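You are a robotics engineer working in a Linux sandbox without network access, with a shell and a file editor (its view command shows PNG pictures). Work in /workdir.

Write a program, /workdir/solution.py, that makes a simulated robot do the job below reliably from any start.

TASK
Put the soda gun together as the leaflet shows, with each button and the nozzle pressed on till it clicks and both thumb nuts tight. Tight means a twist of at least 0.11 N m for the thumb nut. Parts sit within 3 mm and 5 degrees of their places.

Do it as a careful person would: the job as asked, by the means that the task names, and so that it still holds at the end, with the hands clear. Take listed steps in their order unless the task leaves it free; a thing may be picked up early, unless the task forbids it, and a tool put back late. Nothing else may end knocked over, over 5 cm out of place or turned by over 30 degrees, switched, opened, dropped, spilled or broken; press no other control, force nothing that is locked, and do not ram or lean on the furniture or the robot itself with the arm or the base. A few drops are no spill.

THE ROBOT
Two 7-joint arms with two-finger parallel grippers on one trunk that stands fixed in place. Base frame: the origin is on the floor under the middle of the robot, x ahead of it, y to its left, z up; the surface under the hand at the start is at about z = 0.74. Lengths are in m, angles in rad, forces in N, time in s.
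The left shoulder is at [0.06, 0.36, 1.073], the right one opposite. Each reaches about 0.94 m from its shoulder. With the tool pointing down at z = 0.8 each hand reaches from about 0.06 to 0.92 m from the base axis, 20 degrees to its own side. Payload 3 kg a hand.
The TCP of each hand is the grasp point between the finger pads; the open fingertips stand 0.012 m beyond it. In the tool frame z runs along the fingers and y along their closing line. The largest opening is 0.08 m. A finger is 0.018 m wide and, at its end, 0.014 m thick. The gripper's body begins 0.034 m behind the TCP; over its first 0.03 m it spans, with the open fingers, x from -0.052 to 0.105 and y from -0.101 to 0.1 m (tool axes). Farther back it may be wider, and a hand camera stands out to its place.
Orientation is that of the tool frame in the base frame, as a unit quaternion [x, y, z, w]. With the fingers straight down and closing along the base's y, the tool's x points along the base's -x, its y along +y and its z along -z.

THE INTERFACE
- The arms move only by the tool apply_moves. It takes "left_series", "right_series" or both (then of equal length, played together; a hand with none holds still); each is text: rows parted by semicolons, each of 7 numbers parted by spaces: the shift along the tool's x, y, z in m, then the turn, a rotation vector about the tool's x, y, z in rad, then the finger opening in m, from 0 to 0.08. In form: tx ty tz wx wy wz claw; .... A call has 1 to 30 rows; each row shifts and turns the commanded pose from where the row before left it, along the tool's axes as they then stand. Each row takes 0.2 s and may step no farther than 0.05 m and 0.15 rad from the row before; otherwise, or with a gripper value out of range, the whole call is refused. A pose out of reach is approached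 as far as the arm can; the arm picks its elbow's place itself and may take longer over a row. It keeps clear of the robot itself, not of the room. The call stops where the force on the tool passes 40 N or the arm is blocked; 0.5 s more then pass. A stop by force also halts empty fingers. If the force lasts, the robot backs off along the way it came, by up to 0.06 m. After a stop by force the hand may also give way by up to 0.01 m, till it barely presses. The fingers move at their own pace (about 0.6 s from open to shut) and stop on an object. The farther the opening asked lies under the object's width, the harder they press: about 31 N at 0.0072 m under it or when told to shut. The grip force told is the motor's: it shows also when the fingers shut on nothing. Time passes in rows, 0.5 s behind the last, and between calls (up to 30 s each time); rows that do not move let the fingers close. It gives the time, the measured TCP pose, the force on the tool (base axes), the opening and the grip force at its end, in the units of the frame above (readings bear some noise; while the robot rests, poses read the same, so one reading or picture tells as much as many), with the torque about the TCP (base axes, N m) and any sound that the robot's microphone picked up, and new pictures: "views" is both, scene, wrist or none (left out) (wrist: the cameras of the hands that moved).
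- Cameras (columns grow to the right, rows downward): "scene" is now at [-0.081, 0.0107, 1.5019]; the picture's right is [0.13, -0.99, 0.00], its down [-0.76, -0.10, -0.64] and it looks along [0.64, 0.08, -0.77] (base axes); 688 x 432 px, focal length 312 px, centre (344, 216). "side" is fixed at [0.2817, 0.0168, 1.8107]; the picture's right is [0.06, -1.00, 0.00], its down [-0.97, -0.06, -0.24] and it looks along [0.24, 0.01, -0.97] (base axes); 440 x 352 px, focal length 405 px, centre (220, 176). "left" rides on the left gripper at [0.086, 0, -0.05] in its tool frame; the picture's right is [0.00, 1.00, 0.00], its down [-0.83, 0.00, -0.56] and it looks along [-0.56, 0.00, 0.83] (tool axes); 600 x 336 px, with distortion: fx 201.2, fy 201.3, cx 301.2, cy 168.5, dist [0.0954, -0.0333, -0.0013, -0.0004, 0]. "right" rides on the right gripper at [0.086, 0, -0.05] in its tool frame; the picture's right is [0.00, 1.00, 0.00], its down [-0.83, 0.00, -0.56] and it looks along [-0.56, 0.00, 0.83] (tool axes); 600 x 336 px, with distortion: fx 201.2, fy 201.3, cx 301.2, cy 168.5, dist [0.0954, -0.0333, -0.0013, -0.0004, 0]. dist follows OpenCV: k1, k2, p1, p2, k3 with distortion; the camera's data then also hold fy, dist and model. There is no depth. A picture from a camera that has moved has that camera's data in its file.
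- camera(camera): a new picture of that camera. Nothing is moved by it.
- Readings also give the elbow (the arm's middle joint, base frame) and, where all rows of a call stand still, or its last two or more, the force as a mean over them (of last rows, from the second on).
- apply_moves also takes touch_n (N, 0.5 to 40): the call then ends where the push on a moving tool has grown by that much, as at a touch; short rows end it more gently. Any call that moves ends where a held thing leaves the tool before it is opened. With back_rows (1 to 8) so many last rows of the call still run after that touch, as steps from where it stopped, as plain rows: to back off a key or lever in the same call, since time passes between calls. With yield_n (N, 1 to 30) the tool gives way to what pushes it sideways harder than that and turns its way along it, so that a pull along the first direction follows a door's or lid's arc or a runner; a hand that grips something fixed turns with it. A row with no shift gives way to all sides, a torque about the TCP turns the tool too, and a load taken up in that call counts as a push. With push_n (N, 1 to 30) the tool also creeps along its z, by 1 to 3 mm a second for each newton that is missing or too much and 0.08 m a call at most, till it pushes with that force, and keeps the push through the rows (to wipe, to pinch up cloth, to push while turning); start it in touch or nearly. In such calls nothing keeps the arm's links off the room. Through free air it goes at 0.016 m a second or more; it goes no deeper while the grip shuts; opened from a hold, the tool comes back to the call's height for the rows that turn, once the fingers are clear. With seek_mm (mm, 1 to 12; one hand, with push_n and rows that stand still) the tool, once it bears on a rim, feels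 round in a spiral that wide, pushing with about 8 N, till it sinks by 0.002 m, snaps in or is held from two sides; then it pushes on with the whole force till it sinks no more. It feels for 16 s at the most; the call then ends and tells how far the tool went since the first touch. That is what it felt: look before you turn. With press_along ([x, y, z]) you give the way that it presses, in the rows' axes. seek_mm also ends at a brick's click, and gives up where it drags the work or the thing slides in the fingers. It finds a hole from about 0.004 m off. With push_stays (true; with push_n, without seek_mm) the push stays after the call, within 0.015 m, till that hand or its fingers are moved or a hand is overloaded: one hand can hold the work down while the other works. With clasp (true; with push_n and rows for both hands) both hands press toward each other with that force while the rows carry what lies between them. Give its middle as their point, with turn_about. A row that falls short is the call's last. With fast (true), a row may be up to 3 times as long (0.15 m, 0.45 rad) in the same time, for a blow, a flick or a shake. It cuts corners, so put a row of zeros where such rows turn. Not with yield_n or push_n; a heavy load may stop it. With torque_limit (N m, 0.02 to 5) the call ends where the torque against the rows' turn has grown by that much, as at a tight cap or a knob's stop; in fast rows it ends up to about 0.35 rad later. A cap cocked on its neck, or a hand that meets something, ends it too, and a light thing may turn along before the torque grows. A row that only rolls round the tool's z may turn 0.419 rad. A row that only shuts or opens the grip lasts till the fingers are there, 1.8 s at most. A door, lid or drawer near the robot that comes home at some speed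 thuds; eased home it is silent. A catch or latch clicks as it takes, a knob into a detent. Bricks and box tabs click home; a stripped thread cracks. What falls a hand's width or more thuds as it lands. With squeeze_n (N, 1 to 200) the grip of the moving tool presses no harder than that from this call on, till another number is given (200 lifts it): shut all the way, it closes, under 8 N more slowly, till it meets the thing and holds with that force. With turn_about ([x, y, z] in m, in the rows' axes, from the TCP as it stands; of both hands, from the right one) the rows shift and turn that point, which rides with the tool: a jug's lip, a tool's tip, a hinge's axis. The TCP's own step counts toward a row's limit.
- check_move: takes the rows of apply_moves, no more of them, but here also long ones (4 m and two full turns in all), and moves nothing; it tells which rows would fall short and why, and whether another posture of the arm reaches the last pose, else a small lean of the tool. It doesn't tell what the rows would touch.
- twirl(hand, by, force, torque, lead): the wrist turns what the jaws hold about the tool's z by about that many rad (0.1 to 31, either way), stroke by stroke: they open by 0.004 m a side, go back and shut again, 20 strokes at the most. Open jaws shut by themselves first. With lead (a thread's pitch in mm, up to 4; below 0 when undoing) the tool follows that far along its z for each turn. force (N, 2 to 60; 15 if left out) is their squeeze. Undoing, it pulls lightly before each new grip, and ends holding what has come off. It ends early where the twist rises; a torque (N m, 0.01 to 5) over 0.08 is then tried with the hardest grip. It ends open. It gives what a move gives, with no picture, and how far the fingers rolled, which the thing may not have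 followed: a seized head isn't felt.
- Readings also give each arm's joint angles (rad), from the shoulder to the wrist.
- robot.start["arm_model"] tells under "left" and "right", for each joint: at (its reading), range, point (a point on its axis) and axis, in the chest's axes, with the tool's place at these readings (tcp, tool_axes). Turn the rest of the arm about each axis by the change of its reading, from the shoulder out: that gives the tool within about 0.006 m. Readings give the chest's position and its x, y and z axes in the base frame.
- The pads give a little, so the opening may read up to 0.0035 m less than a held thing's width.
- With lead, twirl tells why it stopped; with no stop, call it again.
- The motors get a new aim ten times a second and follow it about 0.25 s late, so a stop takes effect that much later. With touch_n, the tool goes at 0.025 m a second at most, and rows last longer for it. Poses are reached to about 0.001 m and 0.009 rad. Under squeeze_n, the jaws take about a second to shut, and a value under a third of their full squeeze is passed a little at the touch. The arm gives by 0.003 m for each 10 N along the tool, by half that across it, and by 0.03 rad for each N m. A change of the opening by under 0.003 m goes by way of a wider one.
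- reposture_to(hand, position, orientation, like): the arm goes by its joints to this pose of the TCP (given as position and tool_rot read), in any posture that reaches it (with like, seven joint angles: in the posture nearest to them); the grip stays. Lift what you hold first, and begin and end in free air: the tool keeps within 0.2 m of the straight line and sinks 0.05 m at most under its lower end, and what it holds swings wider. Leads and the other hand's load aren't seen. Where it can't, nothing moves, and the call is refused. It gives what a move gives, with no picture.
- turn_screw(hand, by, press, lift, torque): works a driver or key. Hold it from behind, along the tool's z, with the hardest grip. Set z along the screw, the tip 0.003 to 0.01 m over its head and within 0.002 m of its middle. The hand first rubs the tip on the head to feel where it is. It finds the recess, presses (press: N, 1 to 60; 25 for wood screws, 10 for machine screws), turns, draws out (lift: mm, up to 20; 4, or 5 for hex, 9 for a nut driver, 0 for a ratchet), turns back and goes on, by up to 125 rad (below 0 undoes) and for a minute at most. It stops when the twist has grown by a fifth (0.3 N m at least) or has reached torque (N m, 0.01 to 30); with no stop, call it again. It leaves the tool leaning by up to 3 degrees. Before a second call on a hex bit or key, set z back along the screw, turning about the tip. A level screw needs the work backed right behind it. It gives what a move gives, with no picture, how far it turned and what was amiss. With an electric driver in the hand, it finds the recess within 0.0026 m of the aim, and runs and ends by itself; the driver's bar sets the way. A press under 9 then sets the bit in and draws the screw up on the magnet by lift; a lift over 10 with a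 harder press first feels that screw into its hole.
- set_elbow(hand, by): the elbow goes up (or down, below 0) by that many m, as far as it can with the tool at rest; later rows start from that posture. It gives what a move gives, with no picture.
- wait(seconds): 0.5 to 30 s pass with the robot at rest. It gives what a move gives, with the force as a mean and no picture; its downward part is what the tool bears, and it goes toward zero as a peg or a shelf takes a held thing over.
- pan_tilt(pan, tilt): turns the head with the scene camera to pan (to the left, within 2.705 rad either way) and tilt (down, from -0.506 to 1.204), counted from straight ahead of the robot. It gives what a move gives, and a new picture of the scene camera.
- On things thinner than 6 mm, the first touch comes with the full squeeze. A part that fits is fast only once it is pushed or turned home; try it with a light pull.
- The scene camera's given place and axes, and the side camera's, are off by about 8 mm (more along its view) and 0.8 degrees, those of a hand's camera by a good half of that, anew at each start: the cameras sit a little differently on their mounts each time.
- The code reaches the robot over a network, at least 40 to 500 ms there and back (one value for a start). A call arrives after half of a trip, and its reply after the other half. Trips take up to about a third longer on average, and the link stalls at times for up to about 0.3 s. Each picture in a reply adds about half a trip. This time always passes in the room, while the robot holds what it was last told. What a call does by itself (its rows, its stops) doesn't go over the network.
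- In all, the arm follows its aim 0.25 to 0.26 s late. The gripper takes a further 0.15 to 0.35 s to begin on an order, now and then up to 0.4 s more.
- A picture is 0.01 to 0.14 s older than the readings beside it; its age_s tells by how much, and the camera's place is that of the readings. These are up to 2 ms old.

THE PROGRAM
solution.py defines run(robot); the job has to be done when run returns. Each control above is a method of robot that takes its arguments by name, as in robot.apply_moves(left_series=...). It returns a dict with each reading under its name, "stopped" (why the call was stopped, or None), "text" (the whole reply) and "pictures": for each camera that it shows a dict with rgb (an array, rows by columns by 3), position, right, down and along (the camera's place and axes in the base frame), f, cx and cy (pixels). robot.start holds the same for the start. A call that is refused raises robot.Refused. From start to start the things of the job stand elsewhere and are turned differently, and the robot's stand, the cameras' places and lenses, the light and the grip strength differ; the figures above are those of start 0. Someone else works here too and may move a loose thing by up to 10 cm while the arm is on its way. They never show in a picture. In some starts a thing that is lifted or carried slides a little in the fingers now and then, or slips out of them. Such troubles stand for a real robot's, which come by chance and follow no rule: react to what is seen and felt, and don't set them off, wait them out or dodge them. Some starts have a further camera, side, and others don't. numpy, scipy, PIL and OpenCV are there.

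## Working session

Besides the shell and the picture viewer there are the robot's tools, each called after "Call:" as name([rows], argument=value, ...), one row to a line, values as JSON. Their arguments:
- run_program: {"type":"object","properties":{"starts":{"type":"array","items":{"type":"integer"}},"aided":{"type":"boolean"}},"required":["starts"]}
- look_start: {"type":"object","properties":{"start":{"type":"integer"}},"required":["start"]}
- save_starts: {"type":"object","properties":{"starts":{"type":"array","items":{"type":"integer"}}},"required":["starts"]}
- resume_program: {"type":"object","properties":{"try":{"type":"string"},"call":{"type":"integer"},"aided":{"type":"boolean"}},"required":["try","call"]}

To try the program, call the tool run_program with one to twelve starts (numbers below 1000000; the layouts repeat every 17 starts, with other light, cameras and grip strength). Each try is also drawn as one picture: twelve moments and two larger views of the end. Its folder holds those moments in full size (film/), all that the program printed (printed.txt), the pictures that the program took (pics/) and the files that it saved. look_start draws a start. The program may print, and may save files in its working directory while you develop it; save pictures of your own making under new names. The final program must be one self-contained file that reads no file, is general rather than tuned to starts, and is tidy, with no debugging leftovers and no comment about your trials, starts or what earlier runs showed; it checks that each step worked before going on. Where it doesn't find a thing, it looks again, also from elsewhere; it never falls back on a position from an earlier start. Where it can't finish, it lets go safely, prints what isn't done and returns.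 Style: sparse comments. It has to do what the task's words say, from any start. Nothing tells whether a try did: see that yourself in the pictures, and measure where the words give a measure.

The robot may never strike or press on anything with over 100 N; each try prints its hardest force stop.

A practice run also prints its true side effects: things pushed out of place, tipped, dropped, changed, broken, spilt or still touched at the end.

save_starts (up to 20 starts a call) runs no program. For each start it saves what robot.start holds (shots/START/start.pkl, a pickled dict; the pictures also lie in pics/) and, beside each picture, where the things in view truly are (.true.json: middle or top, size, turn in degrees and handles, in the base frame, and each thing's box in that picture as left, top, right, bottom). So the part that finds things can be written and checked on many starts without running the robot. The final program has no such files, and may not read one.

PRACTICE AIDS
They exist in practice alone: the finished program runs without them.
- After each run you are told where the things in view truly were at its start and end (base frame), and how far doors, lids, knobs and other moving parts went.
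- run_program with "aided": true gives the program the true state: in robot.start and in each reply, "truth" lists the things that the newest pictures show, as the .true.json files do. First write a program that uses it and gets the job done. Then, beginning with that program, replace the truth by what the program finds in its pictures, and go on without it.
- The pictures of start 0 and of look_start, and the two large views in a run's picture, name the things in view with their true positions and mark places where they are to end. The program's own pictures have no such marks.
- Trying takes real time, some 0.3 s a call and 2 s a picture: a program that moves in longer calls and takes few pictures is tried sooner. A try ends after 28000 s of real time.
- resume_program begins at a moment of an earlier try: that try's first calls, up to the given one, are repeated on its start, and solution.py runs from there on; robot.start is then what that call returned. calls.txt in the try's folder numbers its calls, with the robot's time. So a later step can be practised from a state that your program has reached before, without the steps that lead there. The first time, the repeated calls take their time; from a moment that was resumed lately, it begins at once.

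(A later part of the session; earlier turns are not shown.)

Call:
run_program(starts=[133,134,135,136,137,138,139,140,141,142,143,144])

```text
start 133: the program ran to its end; ended at 1195 s after 391 calls; force stops 0; side effects: none; picture: runs/036_start133/film.png
truly, at the start (base frame, m): button plate middle [0.606, -0.288, 0.744], turned -63.0 degrees; red button middle [0.515, 0.113, 0.748], turned 118.0 degrees; green button middle [0.427, 0.372, 0.748], turned -78.0 degrees; blue button middle [0.545, -0.069, 0.748], turned 140.0 degrees; yellow button middle [0.598, 0.081, 0.748], turned -116.0 degrees; white button middle [0.581, -0.015, 0.748], turned -92.0 degrees; orange button middle [0.635, 0.187, 0.748], turned 169.0 degrees; thumb nut middle [0.464, 0.068, 0.75], turned -47.0 degrees; thumb nut middle [0.607, -0.072, 0.75], turned -123.0 degrees; nozzle middle [0.692, 0.288, 0.765], turned -161.0 degrees; nozzle rest middle [0.696, 0.28, 0.747], turned -63.0 degrees; yellow dasher middle [0.573, 0.493, 0.776], turned 90.0 degrees; leaflet middle [0.883, -0.007, 0.873], turned -96.0 degrees; red dasher middle [0.573, 0.551, 0.776], turned 90.0 degrees; dust cap middle [0.658, 0.505, 0.75], turned 90.0 degrees; dust cap middle [0.718, 0.505, 0.75], turned 90.0 degrees
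truly, at the end (base frame, m): button plate middle [0.682, 0.019, 0.81], turned 90.0 degrees; red button middle [0.696, 0.046, 0.816], turned 76.0 degrees; green button middle [0.696, 0.02, 0.816], turned -106.0 degrees; blue button middle [0.696, -0.006, 0.816], turned 147.0 degrees; yellow button middle [0.67, 0.046, 0.816], turned -108.0 degrees; white button middle [0.67, 0.02, 0.816], turned -122.0 degrees; orange button middle [0.67, -0.006, 0.816], turned -167.0 degrees; thumb nut middle [0.683, 0.075, 0.825], turned -93.0 degrees; thumb nut middle [0.683, -0.035, 0.825], turned -151.0 degrees; nozzle middle [0.683, 0.115, 0.787], turned -28.0 degrees; yellow dasher middle [0.573, 0.493, 0.776], turned 90.0 degrees
plate: it has slipped in the fingers
The soda gun is assembled.

start 134: the program ran to its end; ended at 984 s after 358 calls; force stops 0; side effects: none; picture: runs/036_start134/film.png
truly, at the start (base frame, m): button plate middle [0.511, -0.339, 0.744], turned -77.0 degrees; red button middle [0.497, 0.05, 0.748], turned 83.0 degrees; green button middle [0.572, -0.099, 0.748], turned 62.0 degrees; blue button middle [0.723, 0.092, 0.748], turned -64.0 degrees; yellow button middle [0.604, -0.195, 0.748], turned -115.0 degrees; white button middle [0.527, 0.201, 0.748], turned -90.0 degrees; orange button middle [0.757, 0.248, 0.748], turned -2.0 degrees; thumb nut middle [0.659, -0.311, 0.75], turned 165.0 degrees; thumb nut middle [0.513, -0.191, 0.75], turned -162.0 degrees; nozzle middle [0.584, 0.187, 0.765], turned -173.0 degrees; nozzle rest middle [0.586, 0.178, 0.747], turned -75.0 degrees; yellow dasher middle [0.573, 0.393, 0.776], turned 90.0 degrees
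truly, at the end (base frame, m): button plate middle [0.684, -0.079, 0.81], turned -90.0 degrees; red button middle [0.696, -0.054, 0.816], turned 66.0 degrees; green button middle [0.696, -0.08, 0.816], turned 84.0 degrees; blue button middle [0.696, -0.106, 0.816], turned -57.0 degrees; yellow button middle [0.67, -0.054, 0.816], turned -72.0 degrees; white button middle [0.67, -0.08, 0.816], turned -108.0 degrees; orange button middle [0.67, -0.106, 0.816], turned -25.0 degrees; thumb nut middle [0.683, -0.135, 0.825], turned 140.0 degrees; thumb nut middle [0.683, -0.025, 0.825], turned -167.0 degrees; nozzle middle [0.683, 0.015, 0.787], turned 20.0 degrees; yellow dasher middle [0.573, 0.393, 0.776], turned 90.0 degrees; red dasher middle [0.573, 0.451, 0.776], turned 90.0 degrees; purple dasher middle [0.573, 0.509, 0.776], turned 90.0 degrees; drying block middle [0.573, 0.48, 0.75], turned -90.0 degrees
plate: it has slipped in the fingers
The soda gun is assembled.

start 135: the program ran to its end; ended at 972 s after 314 calls; force stops 0; side effects: none; picture: runs/036_start135/film.png
truly, at the start (base frame, m): button plate middle [0.486, -0.066, 0.744], turned 14.0 degrees; red button middle [0.787, 0.247, 0.748], turned -57.0 degrees; green button middle [0.62, -0.17, 0.748], turned -179.0 degrees; blue button middle [0.751, 0.053, 0.748], turned 62.0 degrees; yellow button middle [0.475, 0.048, 0.748], turned -96.0 degrees; white button middle [0.7, 0.275, 0.748], turned 102.0 degrees; orange button middle [0.77, -0.007, 0.748], turned -177.0 degrees; thumb nut middle [0.574, -0.166, 0.75], turned -44.0 degrees; thumb nut middle [0.614, 0.011, 0.75], turned 36.0 degrees; nozzle middle [0.657, 0.15, 0.765], turned -177.0 degrees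; nozzle rest middle [0.658, 0.141, 0.747], turned -80.0 degrees; yellow dasher middle [0.573, 0.393, 0.776], turned 90.0 degrees; dust cap middle [0.658, 0.405, 0.75], turned 90.0 degrees; dust cap middle [0.718, 0.405, 0.75], turned 90.0 degrees; red dasher middle [0.573, 0.451, 0.776], turned 90.0 degrees
truly, at the end (base frame, m): button plate middle [0.684, -0.079, 0.81], turned 90.0 degrees; red button middle [0.696, -0.054, 0.816], turned -73.0 degrees; green button middle [0.696, -0.08, 0.816], turned -132.0 degrees; blue button middle [0.696, -0.106, 0.816], turned 111.0 degrees; yellow button middle [0.67, -0.054, 0.816], turned -89.0 degrees; white button middle [0.67, -0.08, 0.816], turned 111.0 degrees; orange button middle [0.67, -0.106, 0.816], turned 59.0 degrees; thumb nut middle [0.683, -0.135, 0.825], turned -59.0 degrees; thumb nut middle [0.683, -0.025, 0.825], turned 51.0 degrees; nozzle middle [0.683, 0.015, 0.787], turned -28.0 degrees; yellow dasher middle [0.573, 0.393, 0.776], turned 90.0 degrees; red dasher middle [0.573, 0.451, 0.776], turned 90.0 degrees; purple dasher middle [0.573, 0.509, 0.776], turned 90.0 degrees; drying block middle [0.573, 0.48, 0.75], turned -90.0 degrees
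The soda gun is assembled.

start 136: the program ran to its end; ended at 1116 s after 430 calls; force stops 2, the hardest at 40 N; side effects: none; picture: runs/036_start136/film.png
truly, at the start (base frame, m): button plate middle [0.462, -0.129, 0.744], turned 44.0 degrees; red button middle [0.605, 0.223, 0.748], turned -165.0 degrees; green button middle [0.584, 0.318, 0.748], turned -169.0 degrees; blue button middle [0.399, 0.192, 0.748], turned -44.0 degrees; yellow button middle [0.61, 0.161, 0.748], turned 143.0 degrees; white button middle [0.568, -0.019, 0.748], turned -17.0 degrees; orange button middle [0.761, 0.128, 0.748], turned 58.0 degrees; thumb nut middle [0.504, 0.139, 0.75], turned 176.0 degrees; thumb nut middle [0.598, -0.077, 0.75], turned 75.0 degrees; nozzle middle [0.682, 0.234, 0.765], turned -167.0 degrees; yellow dasher middle [0.573, 0.493, 0.776], turned 90.0 degrees; nozzle rest middle [0.686, 0.226, 0.747], turned -69.0 degrees; red dasher middle [0.573, 0.551, 0.776], turned 90.0 degrees; dust cap middle [0.658, 0.505, 0.75], turned 90.0 degrees
truly, at the end (base frame, m): button plate middle [0.682, 0.02, 0.81], turned 90.0 degrees; red button middle [0.696, 0.046, 0.816], turned 153.0 degrees; green button middle [0.696, 0.02, 0.816], turned 171.0 degrees; blue button middle [0.696, -0.006, 0.816], turned -40.0 degrees; yellow button middle [0.67, 0.046, 0.816], turned 107.0 degrees; white button middle [0.67, 0.02, 0.816], turned -39.0 degrees; orange button middle [0.67, -0.006, 0.816], turned 20.0 degrees; thumb nut middle [0.683, 0.075, 0.825], turned 145.0 degrees; thumb nut middle [0.683, -0.035, 0.825], turned 91.0 degrees; nozzle middle [0.683, 0.115, 0.787], turned 180.0 degrees; yellow dasher middle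 [0.573, 0.493, 0.776], turned 90.0 degrees
nozzle: it did not click
The soda gun is assembled.

start 137: the program ran to its end; ended at 1221 s after 419 calls; force stops 0; side effects: none; picture: runs/036_start137/film.png
truly, at the start (base frame, m): button plate middle [0.523, -0.072, 0.744], turned -104.0 degrees; red button middle [0.812, 0.089, 0.748], turned -119.0 degrees; green button middle [0.773, -0.012, 0.748], turned 149.0 degrees; blue button middle [0.743, 0.054, 0.748], turned -155.0 degrees; yellow button middle [0.642, -0.214, 0.748], turned 104.0 degrees; white button middle [0.627, 0.223, 0.748], turned -12.0 degrees; orange button middle [0.834, 0.174, 0.748], turned -106.0 degrees; thumb nut middle [0.699, -0.001, 0.75], turned 116.0 degrees; thumb nut middle [0.629, -0.16, 0.75], turned 161.0 degrees; nozzle middle [0.715, 0.156, 0.765], turned -168.0 degrees; nozzle rest middle [0.718, 0.148, 0.747], turned -70.0 degrees; yellow dasher middle [0.623, 0.343, 0.776], turned 90.0 degrees; red dasher middle [0.623, 0.401, 0.776], turned 90.0 degrees; dust cap middle [0.708, 0.355, 0.75], turned 90.0 degrees; dust cap middle [0.768, 0.355, 0.75], turned 90.0 degrees; leaflet middle [0.959, -0.164, 0.873], turned -96.0 degrees
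truly, at the end (base frame, m): button plate middle [0.733, -0.13, 0.81], turned -89.0 degrees; red button middle [0.746, -0.104, 0.816], turned -171.0 degrees; green button middle [0.746, -0.13, 0.816], turned 175.0 degrees; blue button middle [0.746, -0.156, 0.816], turned -159.0 degrees; yellow button middle [0.72, -0.104, 0.816], turned 158.0 degrees; white button middle [0.72, -0.13, 0.816], turned -29.0 degrees; orange button middle [0.72, -0.156, 0.816], turned -133.0 degrees; thumb nut middle [0.733, -0.075, 0.825], turned 35.0 degrees; thumb nut middle [0.733, -0.185, 0.825], turned 146.0 degrees; nozzle middle [0.733, -0.035, 0.787], turned -91.0 degrees; red dasher middle [0.623, 0.401, 0.776], turned 90.0 degrees
The soda gun is assembled.

start 138: the program ran to its end; ended at 1222 s after 459 calls; force stops 0; side effects: none; picture: runs/036_start138/film.png
truly, at the start (base frame, m): button plate middle [0.696, -0.253, 0.744], turned -37.0 degrees; red button middle [0.491, 0.177, 0.748], turned 142.0 degrees; green button middle [0.77, 0.117, 0.748], turned 55.0 degrees; blue button middle [0.555, 0.14, 0.748], turned -62.0 degrees; yellow button middle [0.583, 0.256, 0.748], turned 28.0 degrees; white button middle [0.586, 0.363, 0.748], turned -154.0 degrees; orange button middle [0.528, -0.002, 0.748], turned -70.0 degrees; thumb nut middle [0.614, 0.035, 0.75], turned -108.0 degrees; thumb nut middle [0.691, 0.159, 0.75], turned -23.0 degrees; nozzle middle [0.723, 0.255, 0.765], turned -177.0 degrees; yellow dasher middle [0.623, 0.493, 0.776], turned 90.0 degrees; nozzle rest middle [0.724, 0.246, 0.747], turned -79.0 degrees; red dasher middle [0.623, 0.551, 0.776], turned 90.0 degrees
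truly, at the end (base frame, m): button plate middle [0.734, 0.02, 0.81], turned -90.0 degrees; red button middle [0.746, 0.046, 0.816], turned 150.0 degrees; green button middle [0.746, 0.02, 0.816], turned -103.0 degrees; blue button middle [0.746, -0.006, 0.816], turned -61.0 degrees; yellow button middle [0.72, 0.046, 0.816], turned 10.0 degrees; white button middle [0.72, 0.02, 0.816], turned 122.0 degrees; orange button middle [0.72, -0.006, 0.816], turned -75.0 degrees; thumb nut middle [0.733, -0.035, 0.825], turned -119.0 degrees; thumb nut middle [0.733, 0.075, 0.825], turned -93.0 degrees; nozzle middle [0.733, 0.115, 0.787], turned -50.0 degrees
red: the left arm was stopped: stopped in row 8 (left hand): the held thing left the tool; the commanded pose is now the measured one
white: the left arm was stopped: stopped in row 21 (left hand): the held thing left the tool; the commanded pose is now the measured one
The soda gun is assembled.

start 139: the program ran to its end; ended at 1077 s after 330 calls; force stops 0; side effects: none; picture: runs/036_start139/film.png
truly, at the start (base frame, m): button plate middle [0.577, -0.021, 0.744], turned -23.0 degrees; red button middle [0.847, 0.22, 0.748], turned 34.0 degrees; green button middle [0.576, 0.141, 0.748], turned -96.0 degrees; blue button middle [0.692, 0.071, 0.748], turned 176.0 degrees; yellow button middle [0.669, 0.286, 0.748], turned -98.0 degrees; white button middle [0.853, 0.344, 0.748], turned -116.0 degrees; orange button middle [0.733, 0.154, 0.748], turned -53.0 degrees; thumb nut middle [0.683, 0.155, 0.75], turned -160.0 degrees; thumb nut middle [0.615, -0.303, 0.75], turned 64.0 degrees; nozzle middle [0.761, 0.242, 0.765], turned -164.0 degrees; nozzle rest middle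 [0.765, 0.234, 0.747], turned -67.0 degrees
truly, at the end (base frame, m): button plate middle [0.783, 0.02, 0.81], turned -90.0 degrees; red button middle [0.796, 0.046, 0.816], turned 72.0 degrees; green button middle [0.796, 0.02, 0.816], turned -103.0 degrees; blue button middle [0.796, -0.006, 0.816], turned 169.0 degrees; yellow button middle [0.77, 0.046, 0.816], turned -122.0 degrees; white button middle [0.77, 0.02, 0.816], turned -149.0 degrees; orange button middle [0.77, -0.006, 0.816], turned -86.0 degrees; thumb nut middle [0.783, 0.075, 0.825], turned 128.0 degrees; thumb nut middle [0.783, -0.035, 0.825], turned 11.0 degrees; nozzle middle [0.784, 0.116, 0.787], turned 7.0 degrees
The soda gun is assembled.

start 140: the program ran to its end; ended at 1130 s after 363 calls; force stops 0; side effects: none; picture: runs/036_start140/film.png
truly, at the start (base frame, m): button plate middle [0.515, -0.12, 0.744], turned -29.0 degrees; red button middle [0.761, 0.051, 0.748], turned -114.0 degrees; green button middle [0.599, 0.057, 0.748], turned -120.0 degrees; blue button middle [0.561, 0.115, 0.748], turned -44.0 degrees; yellow button middle [0.756, 0.288, 0.748], turned 141.0 degrees; white button middle [0.505, 0.126, 0.748], turned 86.0 degrees; orange button middle [0.625, -0.025, 0.748], turned 1.0 degrees; thumb nut middle [0.625, -0.15, 0.75], turned -94.0 degrees; thumb nut middle [0.66, -0.111, 0.75], turned -1.0 degrees; nozzle middle [0.776, 0.211, 0.765], turned 176.0 degrees; yellow dasher middle [0.623, 0.393, 0.776], turned 90.0 degrees; nozzle rest middle [0.776, 0.202, 0.747], turned -86.0 degrees; red dasher middle [0.623, 0.451, 0.776], turned 90.0 degrees; dust cap middle [0.708, 0.405, 0.75], turned 90.0 degrees
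truly, at the end (base frame, m): button plate middle [0.733, -0.08, 0.81], turned 90.0 degrees; red button middle [0.746, -0.054, 0.816], turned -81.0 degrees; green button middle [0.746, -0.08, 0.816], turned -135.0 degrees; blue button middle [0.746, -0.106, 0.816], turned -50.0 degrees; yellow button middle [0.72, -0.054, 0.816], turned 134.0 degrees; white button middle [0.72, -0.08, 0.816], turned 85.0 degrees; orange button middle [0.72, -0.106, 0.816], turned 40.0 degrees; thumb nut middle [0.733, -0.135, 0.825], turned -125.0 degrees; thumb nut middle [0.733, -0.025, 0.825], turned -27.0 degrees; nozzle middle [0.733, 0.015, 0.787], turned -176.0 degrees; yellow dasher middle [0.623, 0.393, 0.776], turned 90.0 degrees; red dasher middle [0.623, 0.451, 0.776], turned 90.0 degrees
The soda gun is assembled.

start 141: the program ran to its end; ended at 1748 s after 387 calls; force stops 0; side effects: none; picture: runs/036_start141/film.png
truly, at the start (base frame, m): button plate middle [0.44, -0.092, 0.744], turned 71.0 degrees; red button middle [0.566, 0.122, 0.748], turned -32.0 degrees; green button middle [0.509, 0.257, 0.748], turned -45.0 degrees; blue button middle [0.615, 0.167, 0.748], turned 178.0 degrees; yellow button middle [0.635, 0.272, 0.748], turned -157.0 degrees; white button middle [0.752, 0.137, 0.748], turned 8.0 degrees; orange button middle [0.598, -0.019, 0.748], turned -114.0 degrees; thumb nut middle [0.815, 0.186, 0.75], turned 139.0 degrees; thumb nut middle [0.724, -0.21, 0.75], turned 109.0 degrees; nozzle middle [0.768, 0.3, 0.765], turned 168.0 degrees; yellow dasher middle [0.573, 0.493, 0.776], turned 90.0 degrees; nozzle rest middle [0.767, 0.291, 0.747], turned -94.0 degrees; red dasher middle [0.573, 0.551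, 0.776], turned 90.0 degrees; dust cap middle [0.658, 0.505, 0.75], turned 90.0 degrees; leaflet middle [0.933, -0.078, 0.873], turned -98.0 degrees; dust cap middle [0.718, 0.505, 0.75], turned 90.0 degrees
truly, at the end (base frame, m): button plate middle [0.683, 0.02, 0.81], turned 90.0 degrees; red button middle [0.696, 0.046, 0.816], turned -70.0 degrees; green button middle [0.696, 0.02, 0.816], turned -58.0 degrees; blue button middle [0.696, -0.006, 0.816], turned 165.0 degrees; yellow button middle [0.67, 0.046, 0.816], turned -174.0 degrees; white button middle [0.67, 0.02, 0.816], turned -38.0 degrees; orange button middle [0.67, -0.006, 0.816], turned -118.0 degrees; thumb nut middle [0.683, 0.075, 0.825], turned -128.0 degrees; thumb nut middle [0.683, -0.035, 0.825], turned 137.0 degrees; nozzle middle [0.683, 0.115, 0.787], turned -89.0 degrees; yellow dasher middle [0.573, 0.493, 0.776], turned 90.0 degrees
orange: the fingers did not close on it as they should
front nut: it does not turn down tight
The soda gun is assembled.

start 142: the program ran to its end; ended at 959 s after 305 calls; force stops 0; side effects: none; picture: runs/036_start142/film.png
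truly, at the start (base frame, m): button plate middle [0.453, -0.31, 0.744], turned -70.0 degrees; red button middle [0.357, 0.183, 0.748], turned -78.0 degrees; green button middle [0.708, 0.17, 0.748], turned -11.0 degrees; blue button middle [0.448, 0.105, 0.748], turned -133.0 degrees; yellow button middle [0.534, 0.097, 0.748], turned -24.0 degrees; white button middle [0.503, 0.197, 0.748], turned 42.0 degrees; orange button middle [0.721, 0.005, 0.748], turned -81.0 degrees; thumb nut middle [0.42, -0.187, 0.75], turned -70.0 degrees; thumb nut middle [0.349, 0.006, 0.75], turned -18.0 degrees; nozzle middle [0.639, 0.11, 0.765], turned 141.0 degrees; nozzle rest middle [0.635, 0.103, 0.747], turned -121.0 degrees; yellow dasher middle [0.523, 0.443, 0.776], turned 90.0 degrees; dust cap middle [0.608, 0.455, 0.75], turned 90.0 degrees; red dasher middle [0.523, 0.501, 0.776], turned 90.0 degrees; dust cap middle [0.668, 0.455, 0.75], turned 90.0 degrees; dust cap middle [0.608, 0.515, 0.75], turned 90.0 degrees
truly, at the end (base frame, m): button plate middle [0.633, -0.029, 0.81], turned -90.0 degrees; red button middle [0.646, -0.004, 0.816], turned -80.0 degrees; green button middle [0.646, -0.03, 0.816], turned -48.0 degrees; blue button middle [0.646, -0.056, 0.816], turned -130.0 degrees; yellow button middle [0.62, -0.004, 0.816], turned -22.0 degrees; white button middle [0.62, -0.03, 0.816], turned 33.0 degrees; orange button middle [0.62, -0.056, 0.816], turned 17.0 degrees; thumb nut middle [0.633, -0.085, 0.825], turned -103.0 degrees; thumb nut middle [0.633, 0.025, 0.825], turned -50.0 degrees; nozzle middle [0.633, 0.065, 0.787], turned -117.0 degrees; yellow dasher middle [0.523, 0.443, 0.776], turned 90.0 degrees; red dasher middle [0.523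, 0.501, 0.776], turned 90.0 degrees; purple dasher middle [0.523, 0.559, 0.776], turned 90.0 degrees; drying block middle [0.523, 0.53, 0.75], turned -90.0 degrees
The soda gun is assembled.

start 143: the program ran to its end; ended at 1203 s after 445 calls; force stops 0; side effects: none; picture: runs/036_start143/film.png
truly, at the start (base frame, m): button plate middle [0.595, -0.397, 0.744], turned -1.0 degrees; red button middle [0.604, -0.233, 0.748], turned -172.0 degrees; green button middle [0.714, 0.044, 0.748], turned -16.0 degrees; blue button middle [0.603, -0.017, 0.748], turned -21.0 degrees; yellow button middle [0.727, 0.003, 0.748], turned -170.0 degrees; white button middle [0.794, -0.041, 0.748], turned 1.0 degrees; orange button middle [0.612, 0.043, 0.748], turned 52.0 degrees; thumb nut middle [0.585, -0.141, 0.75], turned -106.0 degrees; thumb nut middle [0.559, -0.263, 0.75], turned 58.0 degrees; nozzle middle [0.637, 0.157, 0.765], turned -149.0 degrees; nozzle rest middle [0.642, 0.15, 0.747], turned -51.0 degrees; yellow dasher middle [0.573, 0.343, 0.776], turned 90.0 degrees; red dasher middle [0.573, 0.401, 0.776], turned 90.0 degrees; dust cap middle [0.658, 0.355, 0.75], turned 90.0 degrees
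truly, at the end (base frame, m): button plate middle [0.683, -0.13, 0.81], turned 90.0 degrees; red button middle [0.696, -0.104, 0.816], turned -148.0 degrees; green button middle [0.696, -0.13, 0.816], turned -90.0 degrees; blue button middle [0.696, -0.156, 0.816], turned -75.0 degrees; yellow button middle [0.67, -0.104, 0.816], turned -144.0 degrees; white button middle [0.67, -0.13, 0.816], turned -121.0 degrees; orange button middle [0.67, -0.156, 0.816], turned 32.0 degrees; thumb nut middle [0.683, -0.075, 0.825], turned -96.0 degrees; thumb nut middle [0.683, -0.185, 0.825], turned 15.0 degrees; nozzle middle [0.683, -0.035, 0.787], turned -180.0 degrees; red dasher middle [0.573, 0.401, 0.776], turned 90.0 degrees; yellow dasher middle [0.573, 0.343, 0.776], turned 90.0 degrees; purple dasher middle [0.573, 0.459, 0.776], turned 90.0 degrees; drying block middle [0.573, 0.43, 0.75], turned -90.0 degrees; green dasher middle [0.573, 0.517, 0.776], turned 90.0 degrees
nozzle: the left arm was stopped: stopped in row 6 (left hand): the held thing left the tool; the commanded pose is now the measured one
nozzle: the right arm was stopped: stopped in row 7 (right hand): the held thing left the tool; the commanded pose is now the measured one
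The soda gun is assembled.

start 144: the program ran to its end; ended at 1281 s after 497 calls; force stops 0; side effects: none; picture: runs/036_start144/film.png
truly, at the start (base frame, m): button plate middle [0.561, -0.222, 0.744], turned 126.0 degrees; red button middle [0.678, 0.044, 0.748], turned 122.0 degrees; green button middle [0.459, 0.004, 0.748], turned -177.0 degrees; blue button middle [0.418, 0.092, 0.748], turned 64.0 degrees; yellow button middle [0.411, 0.006, 0.748], turned -11.0 degrees; white button middle [0.551, -0.006, 0.748], turned 54.0 degrees; orange button middle [0.532, 0.202, 0.748], turned 87.0 degrees; thumb nut middle [0.646, 0.003, 0.75], turned 99.0 degrees; thumb nut middle [0.539, -0.094, 0.75], turned 24.0 degrees; nozzle middle [0.611, 0.149, 0.765], turned -163.0 degrees; nozzle rest middle [0.615, 0.141, 0.747], turned -66.0 degrees; yellow dasher middle [0.573, 0.393, 0.776], turned 90.0 degrees; dust cap middle [0.658, 0.405, 0.75], turned 90.0 degrees; red dasher middle [0.573, 0.451, 0.776], turned 90.0 degrees; dust cap middle [0.718, 0.405, 0.75], turned 90.0 degrees; drying block middle [0.573, 0.48, 0.75], turned -90.0 degrees
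truly, at the end (base frame, m): button plate middle [0.682, -0.079, 0.81], turned -90.0 degrees; red button middle [0.696, -0.054, 0.816], turned 124.0 degrees; green button middle [0.696, -0.08, 0.816], turned -153.0 degrees; blue button middle [0.696, -0.106, 0.816], turned 68.0 degrees; yellow button middle [0.67, -0.054, 0.816], turned -34.0 degrees; white button middle [0.67, -0.08, 0.816], turned 66.0 degrees; orange button middle [0.67, -0.106, 0.816], turned -152.0 degrees; thumb nut middle [0.683, -0.025, 0.825], turned 8.0 degrees; thumb nut middle [0.683, -0.135, 0.825], turned -12.0 degrees; nozzle middle [0.683, 0.015, 0.787], turned -4.0 degrees; yellow dasher middle [0.573, 0.393, 0.776], turned 90.0 degrees; red dasher middle [0.573, 0.451, 0.776], turned 90.0 degrees; purple dasher middle [0.573, 0.509, 0.776], turned 90.0 degrees; drying block middle [0.573, 0.48, 0.75], turned -90.0 degrees
orange: it has slipped out
The soda gun is assembled.
```

```bash
cd /workdir; cmp solution.py dev/old/v35/solution.py && echo v35; ls runs/036_start141 runs/036_start141/film; cat dev/nuts.py | head -30; grep -n twirl runs/036_start141/calls.txt | tr '\n' ';'; echo; tail -75 runs/036_start141/calls.txt | awk '{printf "%s@%s%s ",$1,$2,substr($4,1,1)}'; echo; ls runs/036_start141/pics/*.png | sed 's/.*\///' | tail -22 | tr '\n' ' '; echo; echo 136; tail -130 runs/036_start136/calls.txt | awk '{printf "%s@%s%s ",$1,$2,substr($4,1,1)}';  ls runs/036_start136/pics/*.png | sed 's/.*\///' | tail -26 | tr '\n' ' '
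```

```text
v35
runs/036_start141:
calls.txt
film
film.png
pics
printed.txt
solution.py

runs/036_start141/film:
00_0s.png
01_35s.png
02_75s.png
03_148s.png
04_208s.png
05_288s.png
06_400s.png
07_616s.png
08_938s.png
09_1214s.png
10_1521s.png
11_1748s.png
import sys, glob, re
for d in sorted(glob.glob(f'/workdir/runs/{sys.argv[1]}*/log.txt')):
    out=[]; cur=None
    for l in open(d):
        if l.startswith('>> mount_nut'): cur=[]; out.append(cur)
        m=re.search(r"twirl.* p\[[^,]*, [^,]*, ([\d.]+)\].*'fingers rolled': ([\d.-]+)",l)
        if m: cur.append((float(m[2]),float(m[1]),'*' if 'asked' in l else ''))
        m=re.search(r"torque_limit.* g(\d+) m([\d.-]+)(.*)",l)
        if m: cur.append((0,0,f'g{m[1]} m{m[2]}'+('!' if len(m[3])>25 else '')))
    print(d.split('/')[-2], ' | '.join(f"{sum(c[0] for c in n):.1f} z{min(c[1] for c in n if c[1])}: "+' '.join(f'{c[0]:.1f}{c[2]}' if c[1] else c[2] for c in n) for n in out if n))
262:262 563.4 s twirl;263:263 616.0 s twirl;264:264 675.4 s twirl;265:265 749.2 s twirl;267:267 765.5 s twirl;269:269 815.4 s twirl;271:271 883.6 s twirl;273:273 902.6 s twirl;275:275 937.8 s twirl;277:277 1013.4 s twirl;278:278 1089.2 s twirl;279:279 1148.9 s twirl;314:314 1266.8 s twirl;317:317 1321.5 s twirl;319:319 1375.0 s twirl;320:320 1399.6 s twirl;321:321 1413.7 s twirl;346:346 1521.1 s twirl;347:347 1581.5 s twirl;349:349 1644.0 s twirl;351:351 1662.2 s twirl;352:352 1675.3 s twirl;
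313@1215.5a 314@1266.8t 315@1267.8a 316@1268.9a 317@1321.5t 318@1323.0a 319@1375.0t 320@1399.6t 321@1413.7t 322@1415.4a 323@1424.6a 324@1426.1a 325@1427.4a 326@1428.7a 327@1429.8a 328@1432.8r 329@1433.8a 330@1438.9a 331@1439.8a 332@1443.8a 333@1444.6a 334@1446.9a 335@1448.0a 336@1450.8a 337@1451.7a 338@1453.9a 339@1455.6a 340@1457.5a 341@1461.6a 342@1463.1a 343@1465.0a 344@1469.3a 345@1470.4a 346@1521.1t 347@1581.5t 348@1583.1a 349@1644.0t 350@1645.1a 351@1662.2t 352@1675.3t 353@1677.0a 354@1685.5a 355@1687.0a 356@1688.2a 357@1689.5a 358@1692.5r 359@1696.0r 360@1700.5a 361@1701.3a 362@1704.3a 363@1705.2a 364@1708.2a 365@1709.3a 366@1712.2a 367@1713.2a 368@1714.1a 369@1716.2a 370@1717.3a 371@1719.2a 372@1721.1a 373@1723.6a 374@1724.8a 375@1728.2a 376@1729.3a 377@1730.4a 378@1731.5a 379@1732.5a 380@1737.4a 381@1739.1a 382@1740.4a 383@1741.7a 384@1742.7a 385@1743.8a 386@1746.7r 387@1747.8a 
199_right.png 207_right.png 209_right.png 216_left.png 218_left.png 226_left.png 251_right.png 253_right.png 259_right.png 265_right.png 287_left.png 290_left.png 294_left.png 345_left.png 347_left.png 351_left.png 386_right.png 388_right.png 392_right.png 418_left.png 420_left.png 425_left.png 
136
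301@695.6r 302@700.8a 303@701.5a 304@704.4a 305@705.1a 306@707.3a 307@708.4a 308@711.2a 309@712.2a 310@713.0a 311@715.0a 312@715.9a 313@717.5a 314@719.3a 315@721.9a 316@722.8a 317@724.5r 318@725.4a 319@726.8a 320@728.6a 321@729.5a 322@730.5a 323@731.5a 324@732.4a 325@733.4a 326@734.4a 327@735.4a 328@741.1a 329@742.3a 330@793.7t 331@847.2t 332@896.8t 333@898.3a 334@899.3a 335@934.0t 336@947.4t 337@948.8a 338@958.0a 339@959.5a 340@960.7a 341@961.9a 342@964.8r 343@971.0a 344@971.8a 345@974.2a 346@974.9a 347@977.7a 348@978.6a 349@979.6r 350@980.5a 351@981.5a 352@984.3a 353@985.3a 354@986.0a 355@988.0a 356@989.0a 357@990.0a 358@990.9a 359@991.9a 360@993.5a 361@995.4a 362@997.6a 363@998.6a 364@999.5r 365@1000.5a 366@1001.7a 367@1004.8a 368@1005.8a 369@1006.9a 370@1007.9a 371@1008.8a 372@1009.8a 373@1010.8a 374@1011.7a 375@1013.7a 376@1019.4a 377@1024.3a 378@1025.3a 379@1026.4a 380@1028.0a 381@1029.2a 382@1030.2a 383@1032.9r 384@1033.8a 385@1036.6a 386@1037.4a 387@1039.4a 388@1040.2a 389@1042.2a 390@1043.0a 391@1045.1a 392@1045.9a 393@1047.1a 394@1049.7r 395@1053.0a 396@1053.8a 397@1056.6a 398@1057.4a 399@1059.8a 400@1060.6a 401@1063.4a 402@1064.2a 403@1068.4a 404@1071.8r 405@1074.7a 406@1075.5a 407@1078.1a 408@1078.8a 409@1082.4a 410@1083.4a 411@1086.1a 412@1087.1a 413@1087.9a 414@1089.9a 415@1090.8a 416@1092.4a 417@1094.0a 418@1095.8a 419@1096.8a 420@1098.1a 421@1101.3a 422@1102.2a 423@1103.3a 424@1104.2a 425@1108.8a 426@1110.4a 427@1111.6a 428@1112.7a 429@1113.7a 430@1116.4r 239_left.png 245_left.png 269_right.png 271_right.png 280_right.png 289_right.png 305_left.png 307_left.png 313_left.png 349_right.png 351_right.png 357_right.png 395_left.png 397_left.png 405_left.png 438_right.png 440_right.png 442_right.png 444_right.png 449_left.png 451_left.png 453_left.png 455_left.png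 459_left.png 461_left.png 466_left.png 
```

View /workdir/runs/036_start141/film.png

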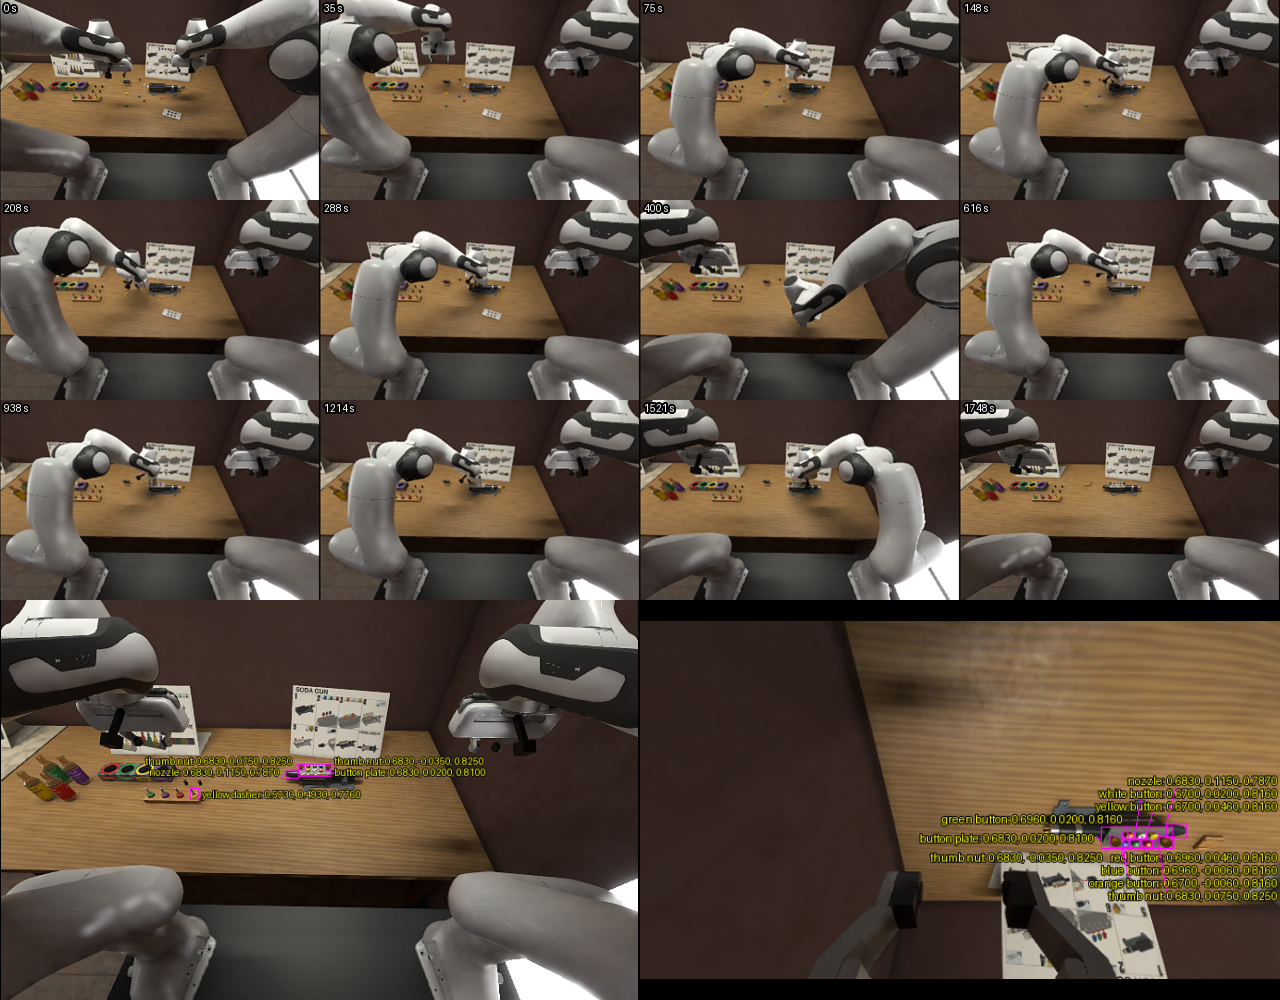

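View /workdir/runs/036_start136/film.png

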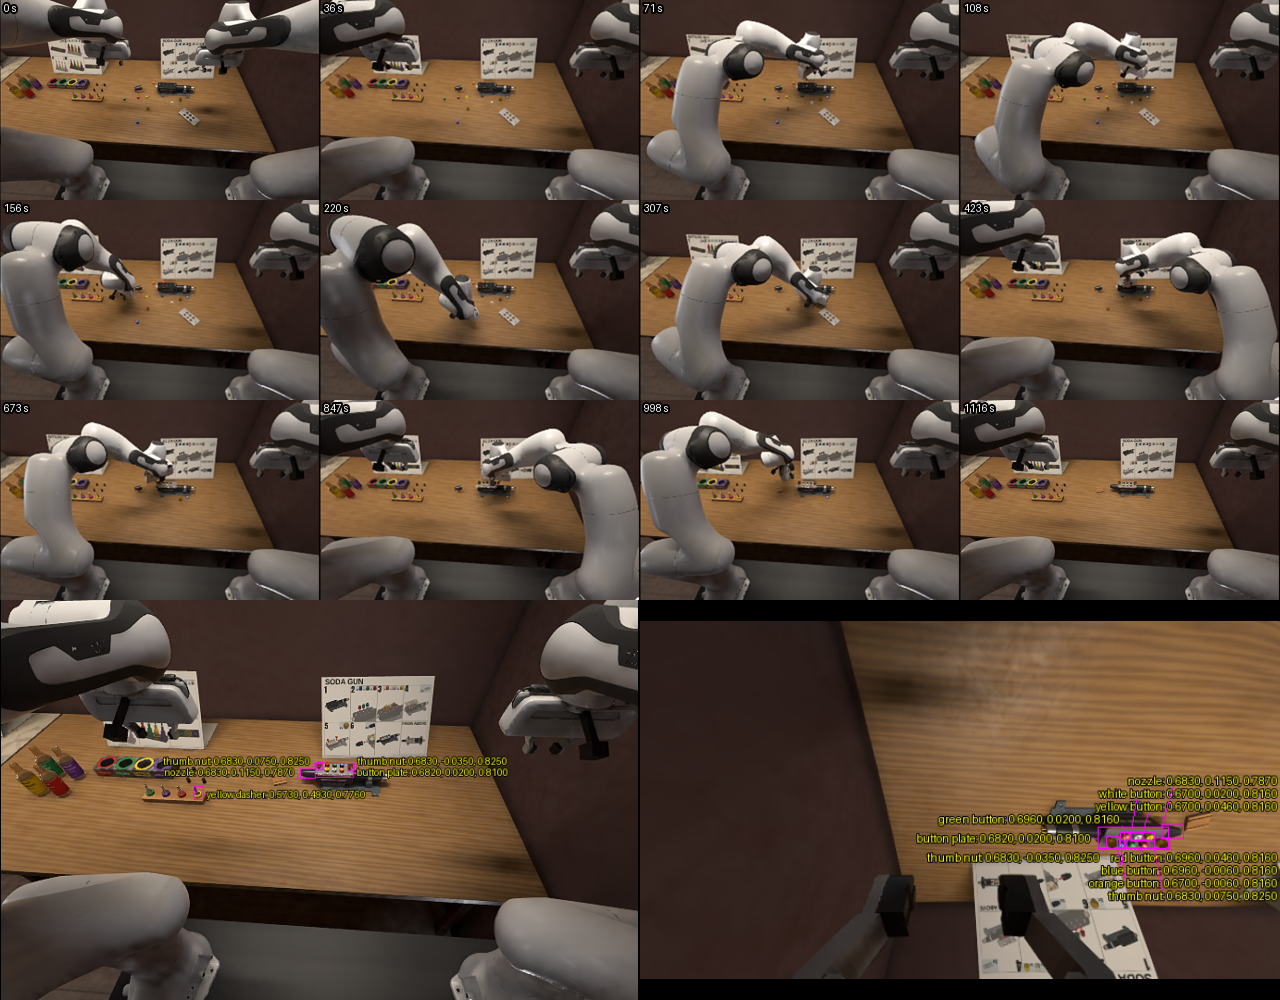

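```bash
cd /workdir && python3 - <<'E'
import cv2,numpy as np,glob
def L(r,n): return cv2.imread(glob.glob(f'runs/036_start{r}/pics/{n:03d}_*.png')[0])
a=[L(136,n) for n in (397,405,453,461)]+[L(141,n) for n in (294,351)]
cv2.imwrite('/tmp/a.png',np.vstack([np.hstack(a[i:i+2]) for i in (0,2,4)]))
E
sed -n 250,314p runs/036_start141/calls.txt | awk '{printf "%s@%s%s ",$1,$2,substr($4,1,1)}'
```

```text
250@488.3a 251@489.4a 252@492.2a 253@493.1a 254@495.4a 255@497.2a 256@498.9a 257@501.8a 258@503.3a 259@505.0a 260@510.8a 261@511.9a 262@563.4t 263@616.0t 264@675.4t 265@749.2t 266@750.3a 267@765.5t 268@767.1a 269@815.4t 270@816.5a 271@883.6t 272@884.7a 273@902.6t 274@903.7a 275@937.8t 276@938.9a 277@1013.4t 278@1089.2t 279@1148.9t 280@1150.2a 281@1151.2a 282@1152.4a 283@1153.5a 284@1157.5r 285@1160.4a 286@1162.1a 287@1164.3a 288@1165.8a 289@1167.1a 290@1168.6a 291@1171.5r 292@1173.6a 293@1174.5a 294@1178.7a 295@1179.5a 296@1185.1a 297@1186.3a 298@1189.2a 299@1190.1a 300@1192.3a 301@1194.2a 302@1195.8a 303@1197.5a 304@1200.2a 305@1201.3a 306@1202.4a 307@1204.0a 308@1205.1a 309@1206.7a 310@1207.8a 311@1208.9a 312@1214.3a 313@1215.5a 314@1266.8t 
```

View /tmp/a.png

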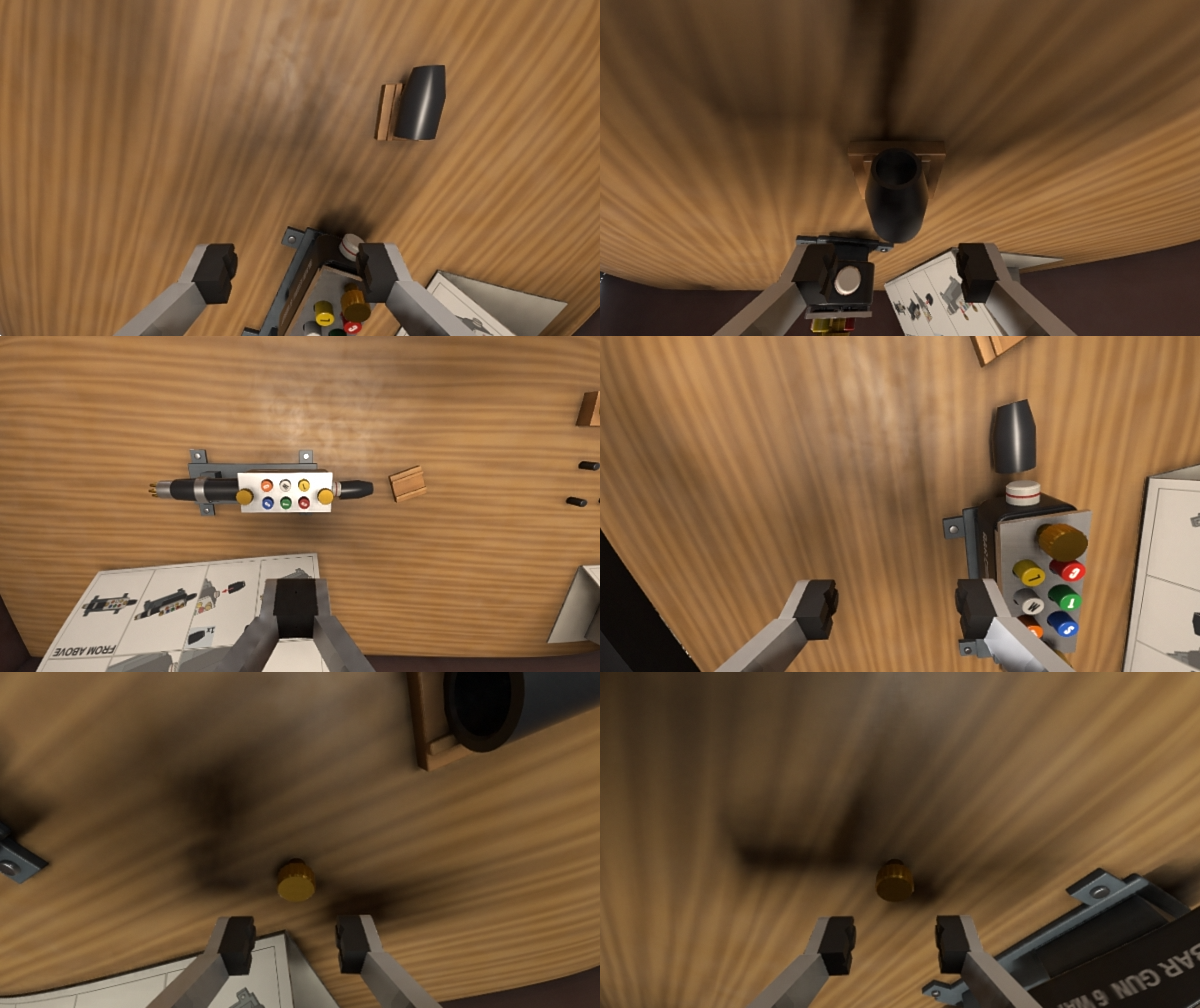

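```bash
cd /workdir && grep -h "seek_mm" runs/0[23]*/log.txt | sed -E 's/.* e-?[0-9.]+ //' | sed -E "s/[0-9.]+/N/g" | sort | uniq -c | sort -rn | head -20; echo; grep -n -A4 "seek_mm.*left the tool" runs/0[23]*/log.txt | cut -c1-230 | head -60
```

```text
     88 {'the left tool went since the first touch': [N, -N, -N], 'heard': 'snap'}  row N (left hand): it sank and bears again, or is held from two sides
     72 {'the left tool went since the first touch': [N, N, -N], 'heard': 'snap'}  row N (left hand): it sank and bears again, or is held from two sides
     68 {'the left tool went since the first touch': [-N, N, -N], 'heard': 'snap'}  row N (left hand): it sank and bears again, or is held from two sides
     52 {'the right tool went since the first touch': [-N, -N, -N], 'heard': 'snap'} row N (right hand): it sank and bears again, or is held from two sides
     45 {'the right tool went since the first touch': [N, N, -N], 'heard': 'snap'} row N (right hand): it sank and bears again, or is held from two sides
     31 {'the right tool went since the first touch': [N, N, -N]} row N (right hand): it sank and bears again, or is held from two sides
     29 {'the right tool went since the first touch': [-N, N, -N], 'heard': 'snap'} row N (right hand): it sank and bears again, or is held from two sides
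     29 {'the left tool went since the first touch': [-N, -N, -N], 'heard': 'snap'}  row N (left hand): it sank and bears again, or is held from two sides
     21 {'the left tool went since the first touch': [N, -N, N], 'heard': 'snap'}  row N (left hand): it sank and bears again, or is held from two sides
     21 {'the left tool went since the first touch': [-N, -N, N], 'heard': 'snap'}  row N (left hand): it sank and bears again, or is held from two sides
     18 {'the right tool went since the first touch': [N, N, N]} row N (right hand): it sank and bears again, or is held from two sides
     17 {'the right tool went since the first touch': [N, -N, -N], 'heard': 'snap'} row N (right hand): it sank and bears again, or is held from two sides
     15 {'the right tool went since the first touch': [-N, -N, -N]} row N (right hand): it sank and bears again, or is held from two sides
     11 {'the left tool went since the first touch': [N, -N, -N]}  row N (left hand): it sank and bears again, or is held from two sides
      9 {'the right tool went since the first touch': [-N, N, N]} row N (right hand): it sank and bears again, or is held from two sides
      8 {'the right tool went since the first touch': [-N, -N, N]} row N (right hand): it sank and bears again, or is held from two sides
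      8 {'the left tool went since the first touch': [N, N, N]}  row N (left hand): it sank and bears again, or is held from two sides
      8 {'the left tool went since the first touch': [N, N, -N]}  row N (left hand): it sank and bears again, or is held from two sides
      7 {'the right tool went since the first touch': [-N, N, -N]} row N (right hand): it sank and bears again, or is held from two sides
      6 {'the left tool went since the first touch': [-N, N, -N]}  row N (left hand): it sank and bears again, or is held from two sides
```

```bash
cd /workdir && cat > solution.py <<'E'
import numpy as np
from scipy.spatial.transform import Rotation
def run(robot):
    def show(r):
        print({k: r[k] for k in r if k in ('time','left_position','left_tool_rot','left_force','left_gripper_width','left_gripper_force','stopped','heard') or 'first touch' in k})
    r = robot.start
    show(r)
    still = "0 0 0 0 0 0 0; 0 0 0 0 0 0 0; 0 0 0 0 0 0 0"
    robot.camera(camera='left')
    for force in (30, 30):
        way = Rotation.from_quat(r['left_tool_rot']).as_matrix().T @ [0, -1, 0]
        r = robot.apply_moves(left_series=still, push_n=force, seek_mm=4, press_along=way.round(4).tolist(), views='wrist')
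        show(r)
E
echo ok
```

```text
ok
```

Call:
resume_program(try="036_start136", call=376)

```text
start 136: the program ran to its end; ended at 1030 s after 3 calls; force stops 3, the hardest at 40 N; side effects: none; picture: runs/037_start136/film.png
truly, at the start (base frame, m): button plate middle [0.462, -0.129, 0.744], turned 44.0 degrees; red button middle [0.605, 0.223, 0.748], turned -165.0 degrees; green button middle [0.584, 0.318, 0.748], turned -169.0 degrees; blue button middle [0.399, 0.192, 0.748], turned -44.0 degrees; yellow button middle [0.61, 0.161, 0.748], turned 143.0 degrees; white button middle [0.568, -0.019, 0.748], turned -17.0 degrees; orange button middle [0.761, 0.128, 0.748], turned 58.0 degrees; thumb nut middle [0.504, 0.139, 0.75], turned 176.0 degrees; thumb nut middle [0.598, -0.077, 0.75], turned 75.0 degrees; nozzle middle [0.682, 0.234, 0.765], turned -167.0 degrees; yellow dasher middle [0.573, 0.493, 0.776], turned 90.0 degrees; nozzle rest middle [0.686, 0.226, 0.747], turned -69.0 degrees; red dasher middle [0.573, 0.551, 0.776], turned 90.0 degrees; dust cap middle [0.658, 0.505, 0.75], turned 90.0 degrees
truly, at the end (base frame, m): button plate middle [0.682, 0.02, 0.81], turned 90.0 degrees; red button middle [0.696, 0.046, 0.816], turned 153.0 degrees; green button middle [0.696, 0.02, 0.816], turned 171.0 degrees; blue button middle [0.696, -0.006, 0.816], turned -40.0 degrees; yellow button middle [0.67, 0.046, 0.816], turned 107.0 degrees; white button middle [0.67, 0.02, 0.816], turned -39.0 degrees; orange button middle [0.67, -0.006, 0.816], turned 20.0 degrees; thumb nut middle [0.683, 0.075, 0.825], turned 145.0 degrees; thumb nut middle [0.683, -0.035, 0.825], turned 91.0 degrees; nozzle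 middle [0.691, 0.135, 0.756], turned -176.0 degrees; nozzle rest middle [0.686, 0.226, 0.747], turned -69.0 degrees; leaflet middle [0.932, -0.13, 0.873], turned -86.0 degrees; dust cap middle [0.658, 0.505, 0.75], turned 90.0 degrees; yellow dasher middle [0.573, 0.493, 0.776], turned 90.0 degrees; dust cap middle [0.718, 0.505, 0.75], turned 90.0 degrees; red dasher middle [0.573, 0.551, 0.776], turned 90.0 degrees
{'stopped': 'stopped in row 3 (left hand): the force on the tool passed its limit at 40 N (the readings are from after the stop); the commanded pose is now the measured one', 'time': 1019.4, 'left_position': [0.6815, 0.1154, 0.7967], 'left_tool_rot': [0.698, 0.694, -0.125, 0.126], 'left_force': [-0.8, 0.3, -0.1], 'left_gripper_width': 0.0, 'left_gripper_force': 28.9, 'the left tool went since the first touch': [-0.0011, 0.0001, 0.0013]}
{'stopped': 'stopped in row 3 (left hand): the force on the tool passed its limit at 40 N (the readings are from after the stop); the commanded pose is now the measured one', 'time': 1025.3, 'left_position': [0.6783, 0.1153, 0.7946], 'left_tool_rot': [0.695, 0.696, -0.13, 0.124], 'left_force': [-0.2, 0.8, 0.0], 'left_gripper_width': 0.0, 'left_gripper_force': 28.7, 'the left tool went since the first touch': [-0.0029, 0.0001, -0.0019]}
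{'stopped': 'stopped in row 3 (left hand): the force on the tool passed its limit at 40 N (the readings are from after the stop); the commanded pose is now the measured one', 'time': 1030.3, 'left_position': [0.6779, 0.1152, 0.7944], 'left_tool_rot': [0.695, 0.696, -0.131, 0.123], 'left_force': [0.3, 0.9, -0.2], 'left_gripper_width': 0.0, 'left_gripper_force': 29.7, 'the left tool went since the first touch': [-0.0004, 0.0, -0.0004]}
```

```bash
cd /workdir && cp dev/old/v35/solution.py solution.py; ls runs/037_start136/pics
```

```text
430_left.json
430_left.png
431_left.json
431_left.png
432_left.json
432_left.png
```

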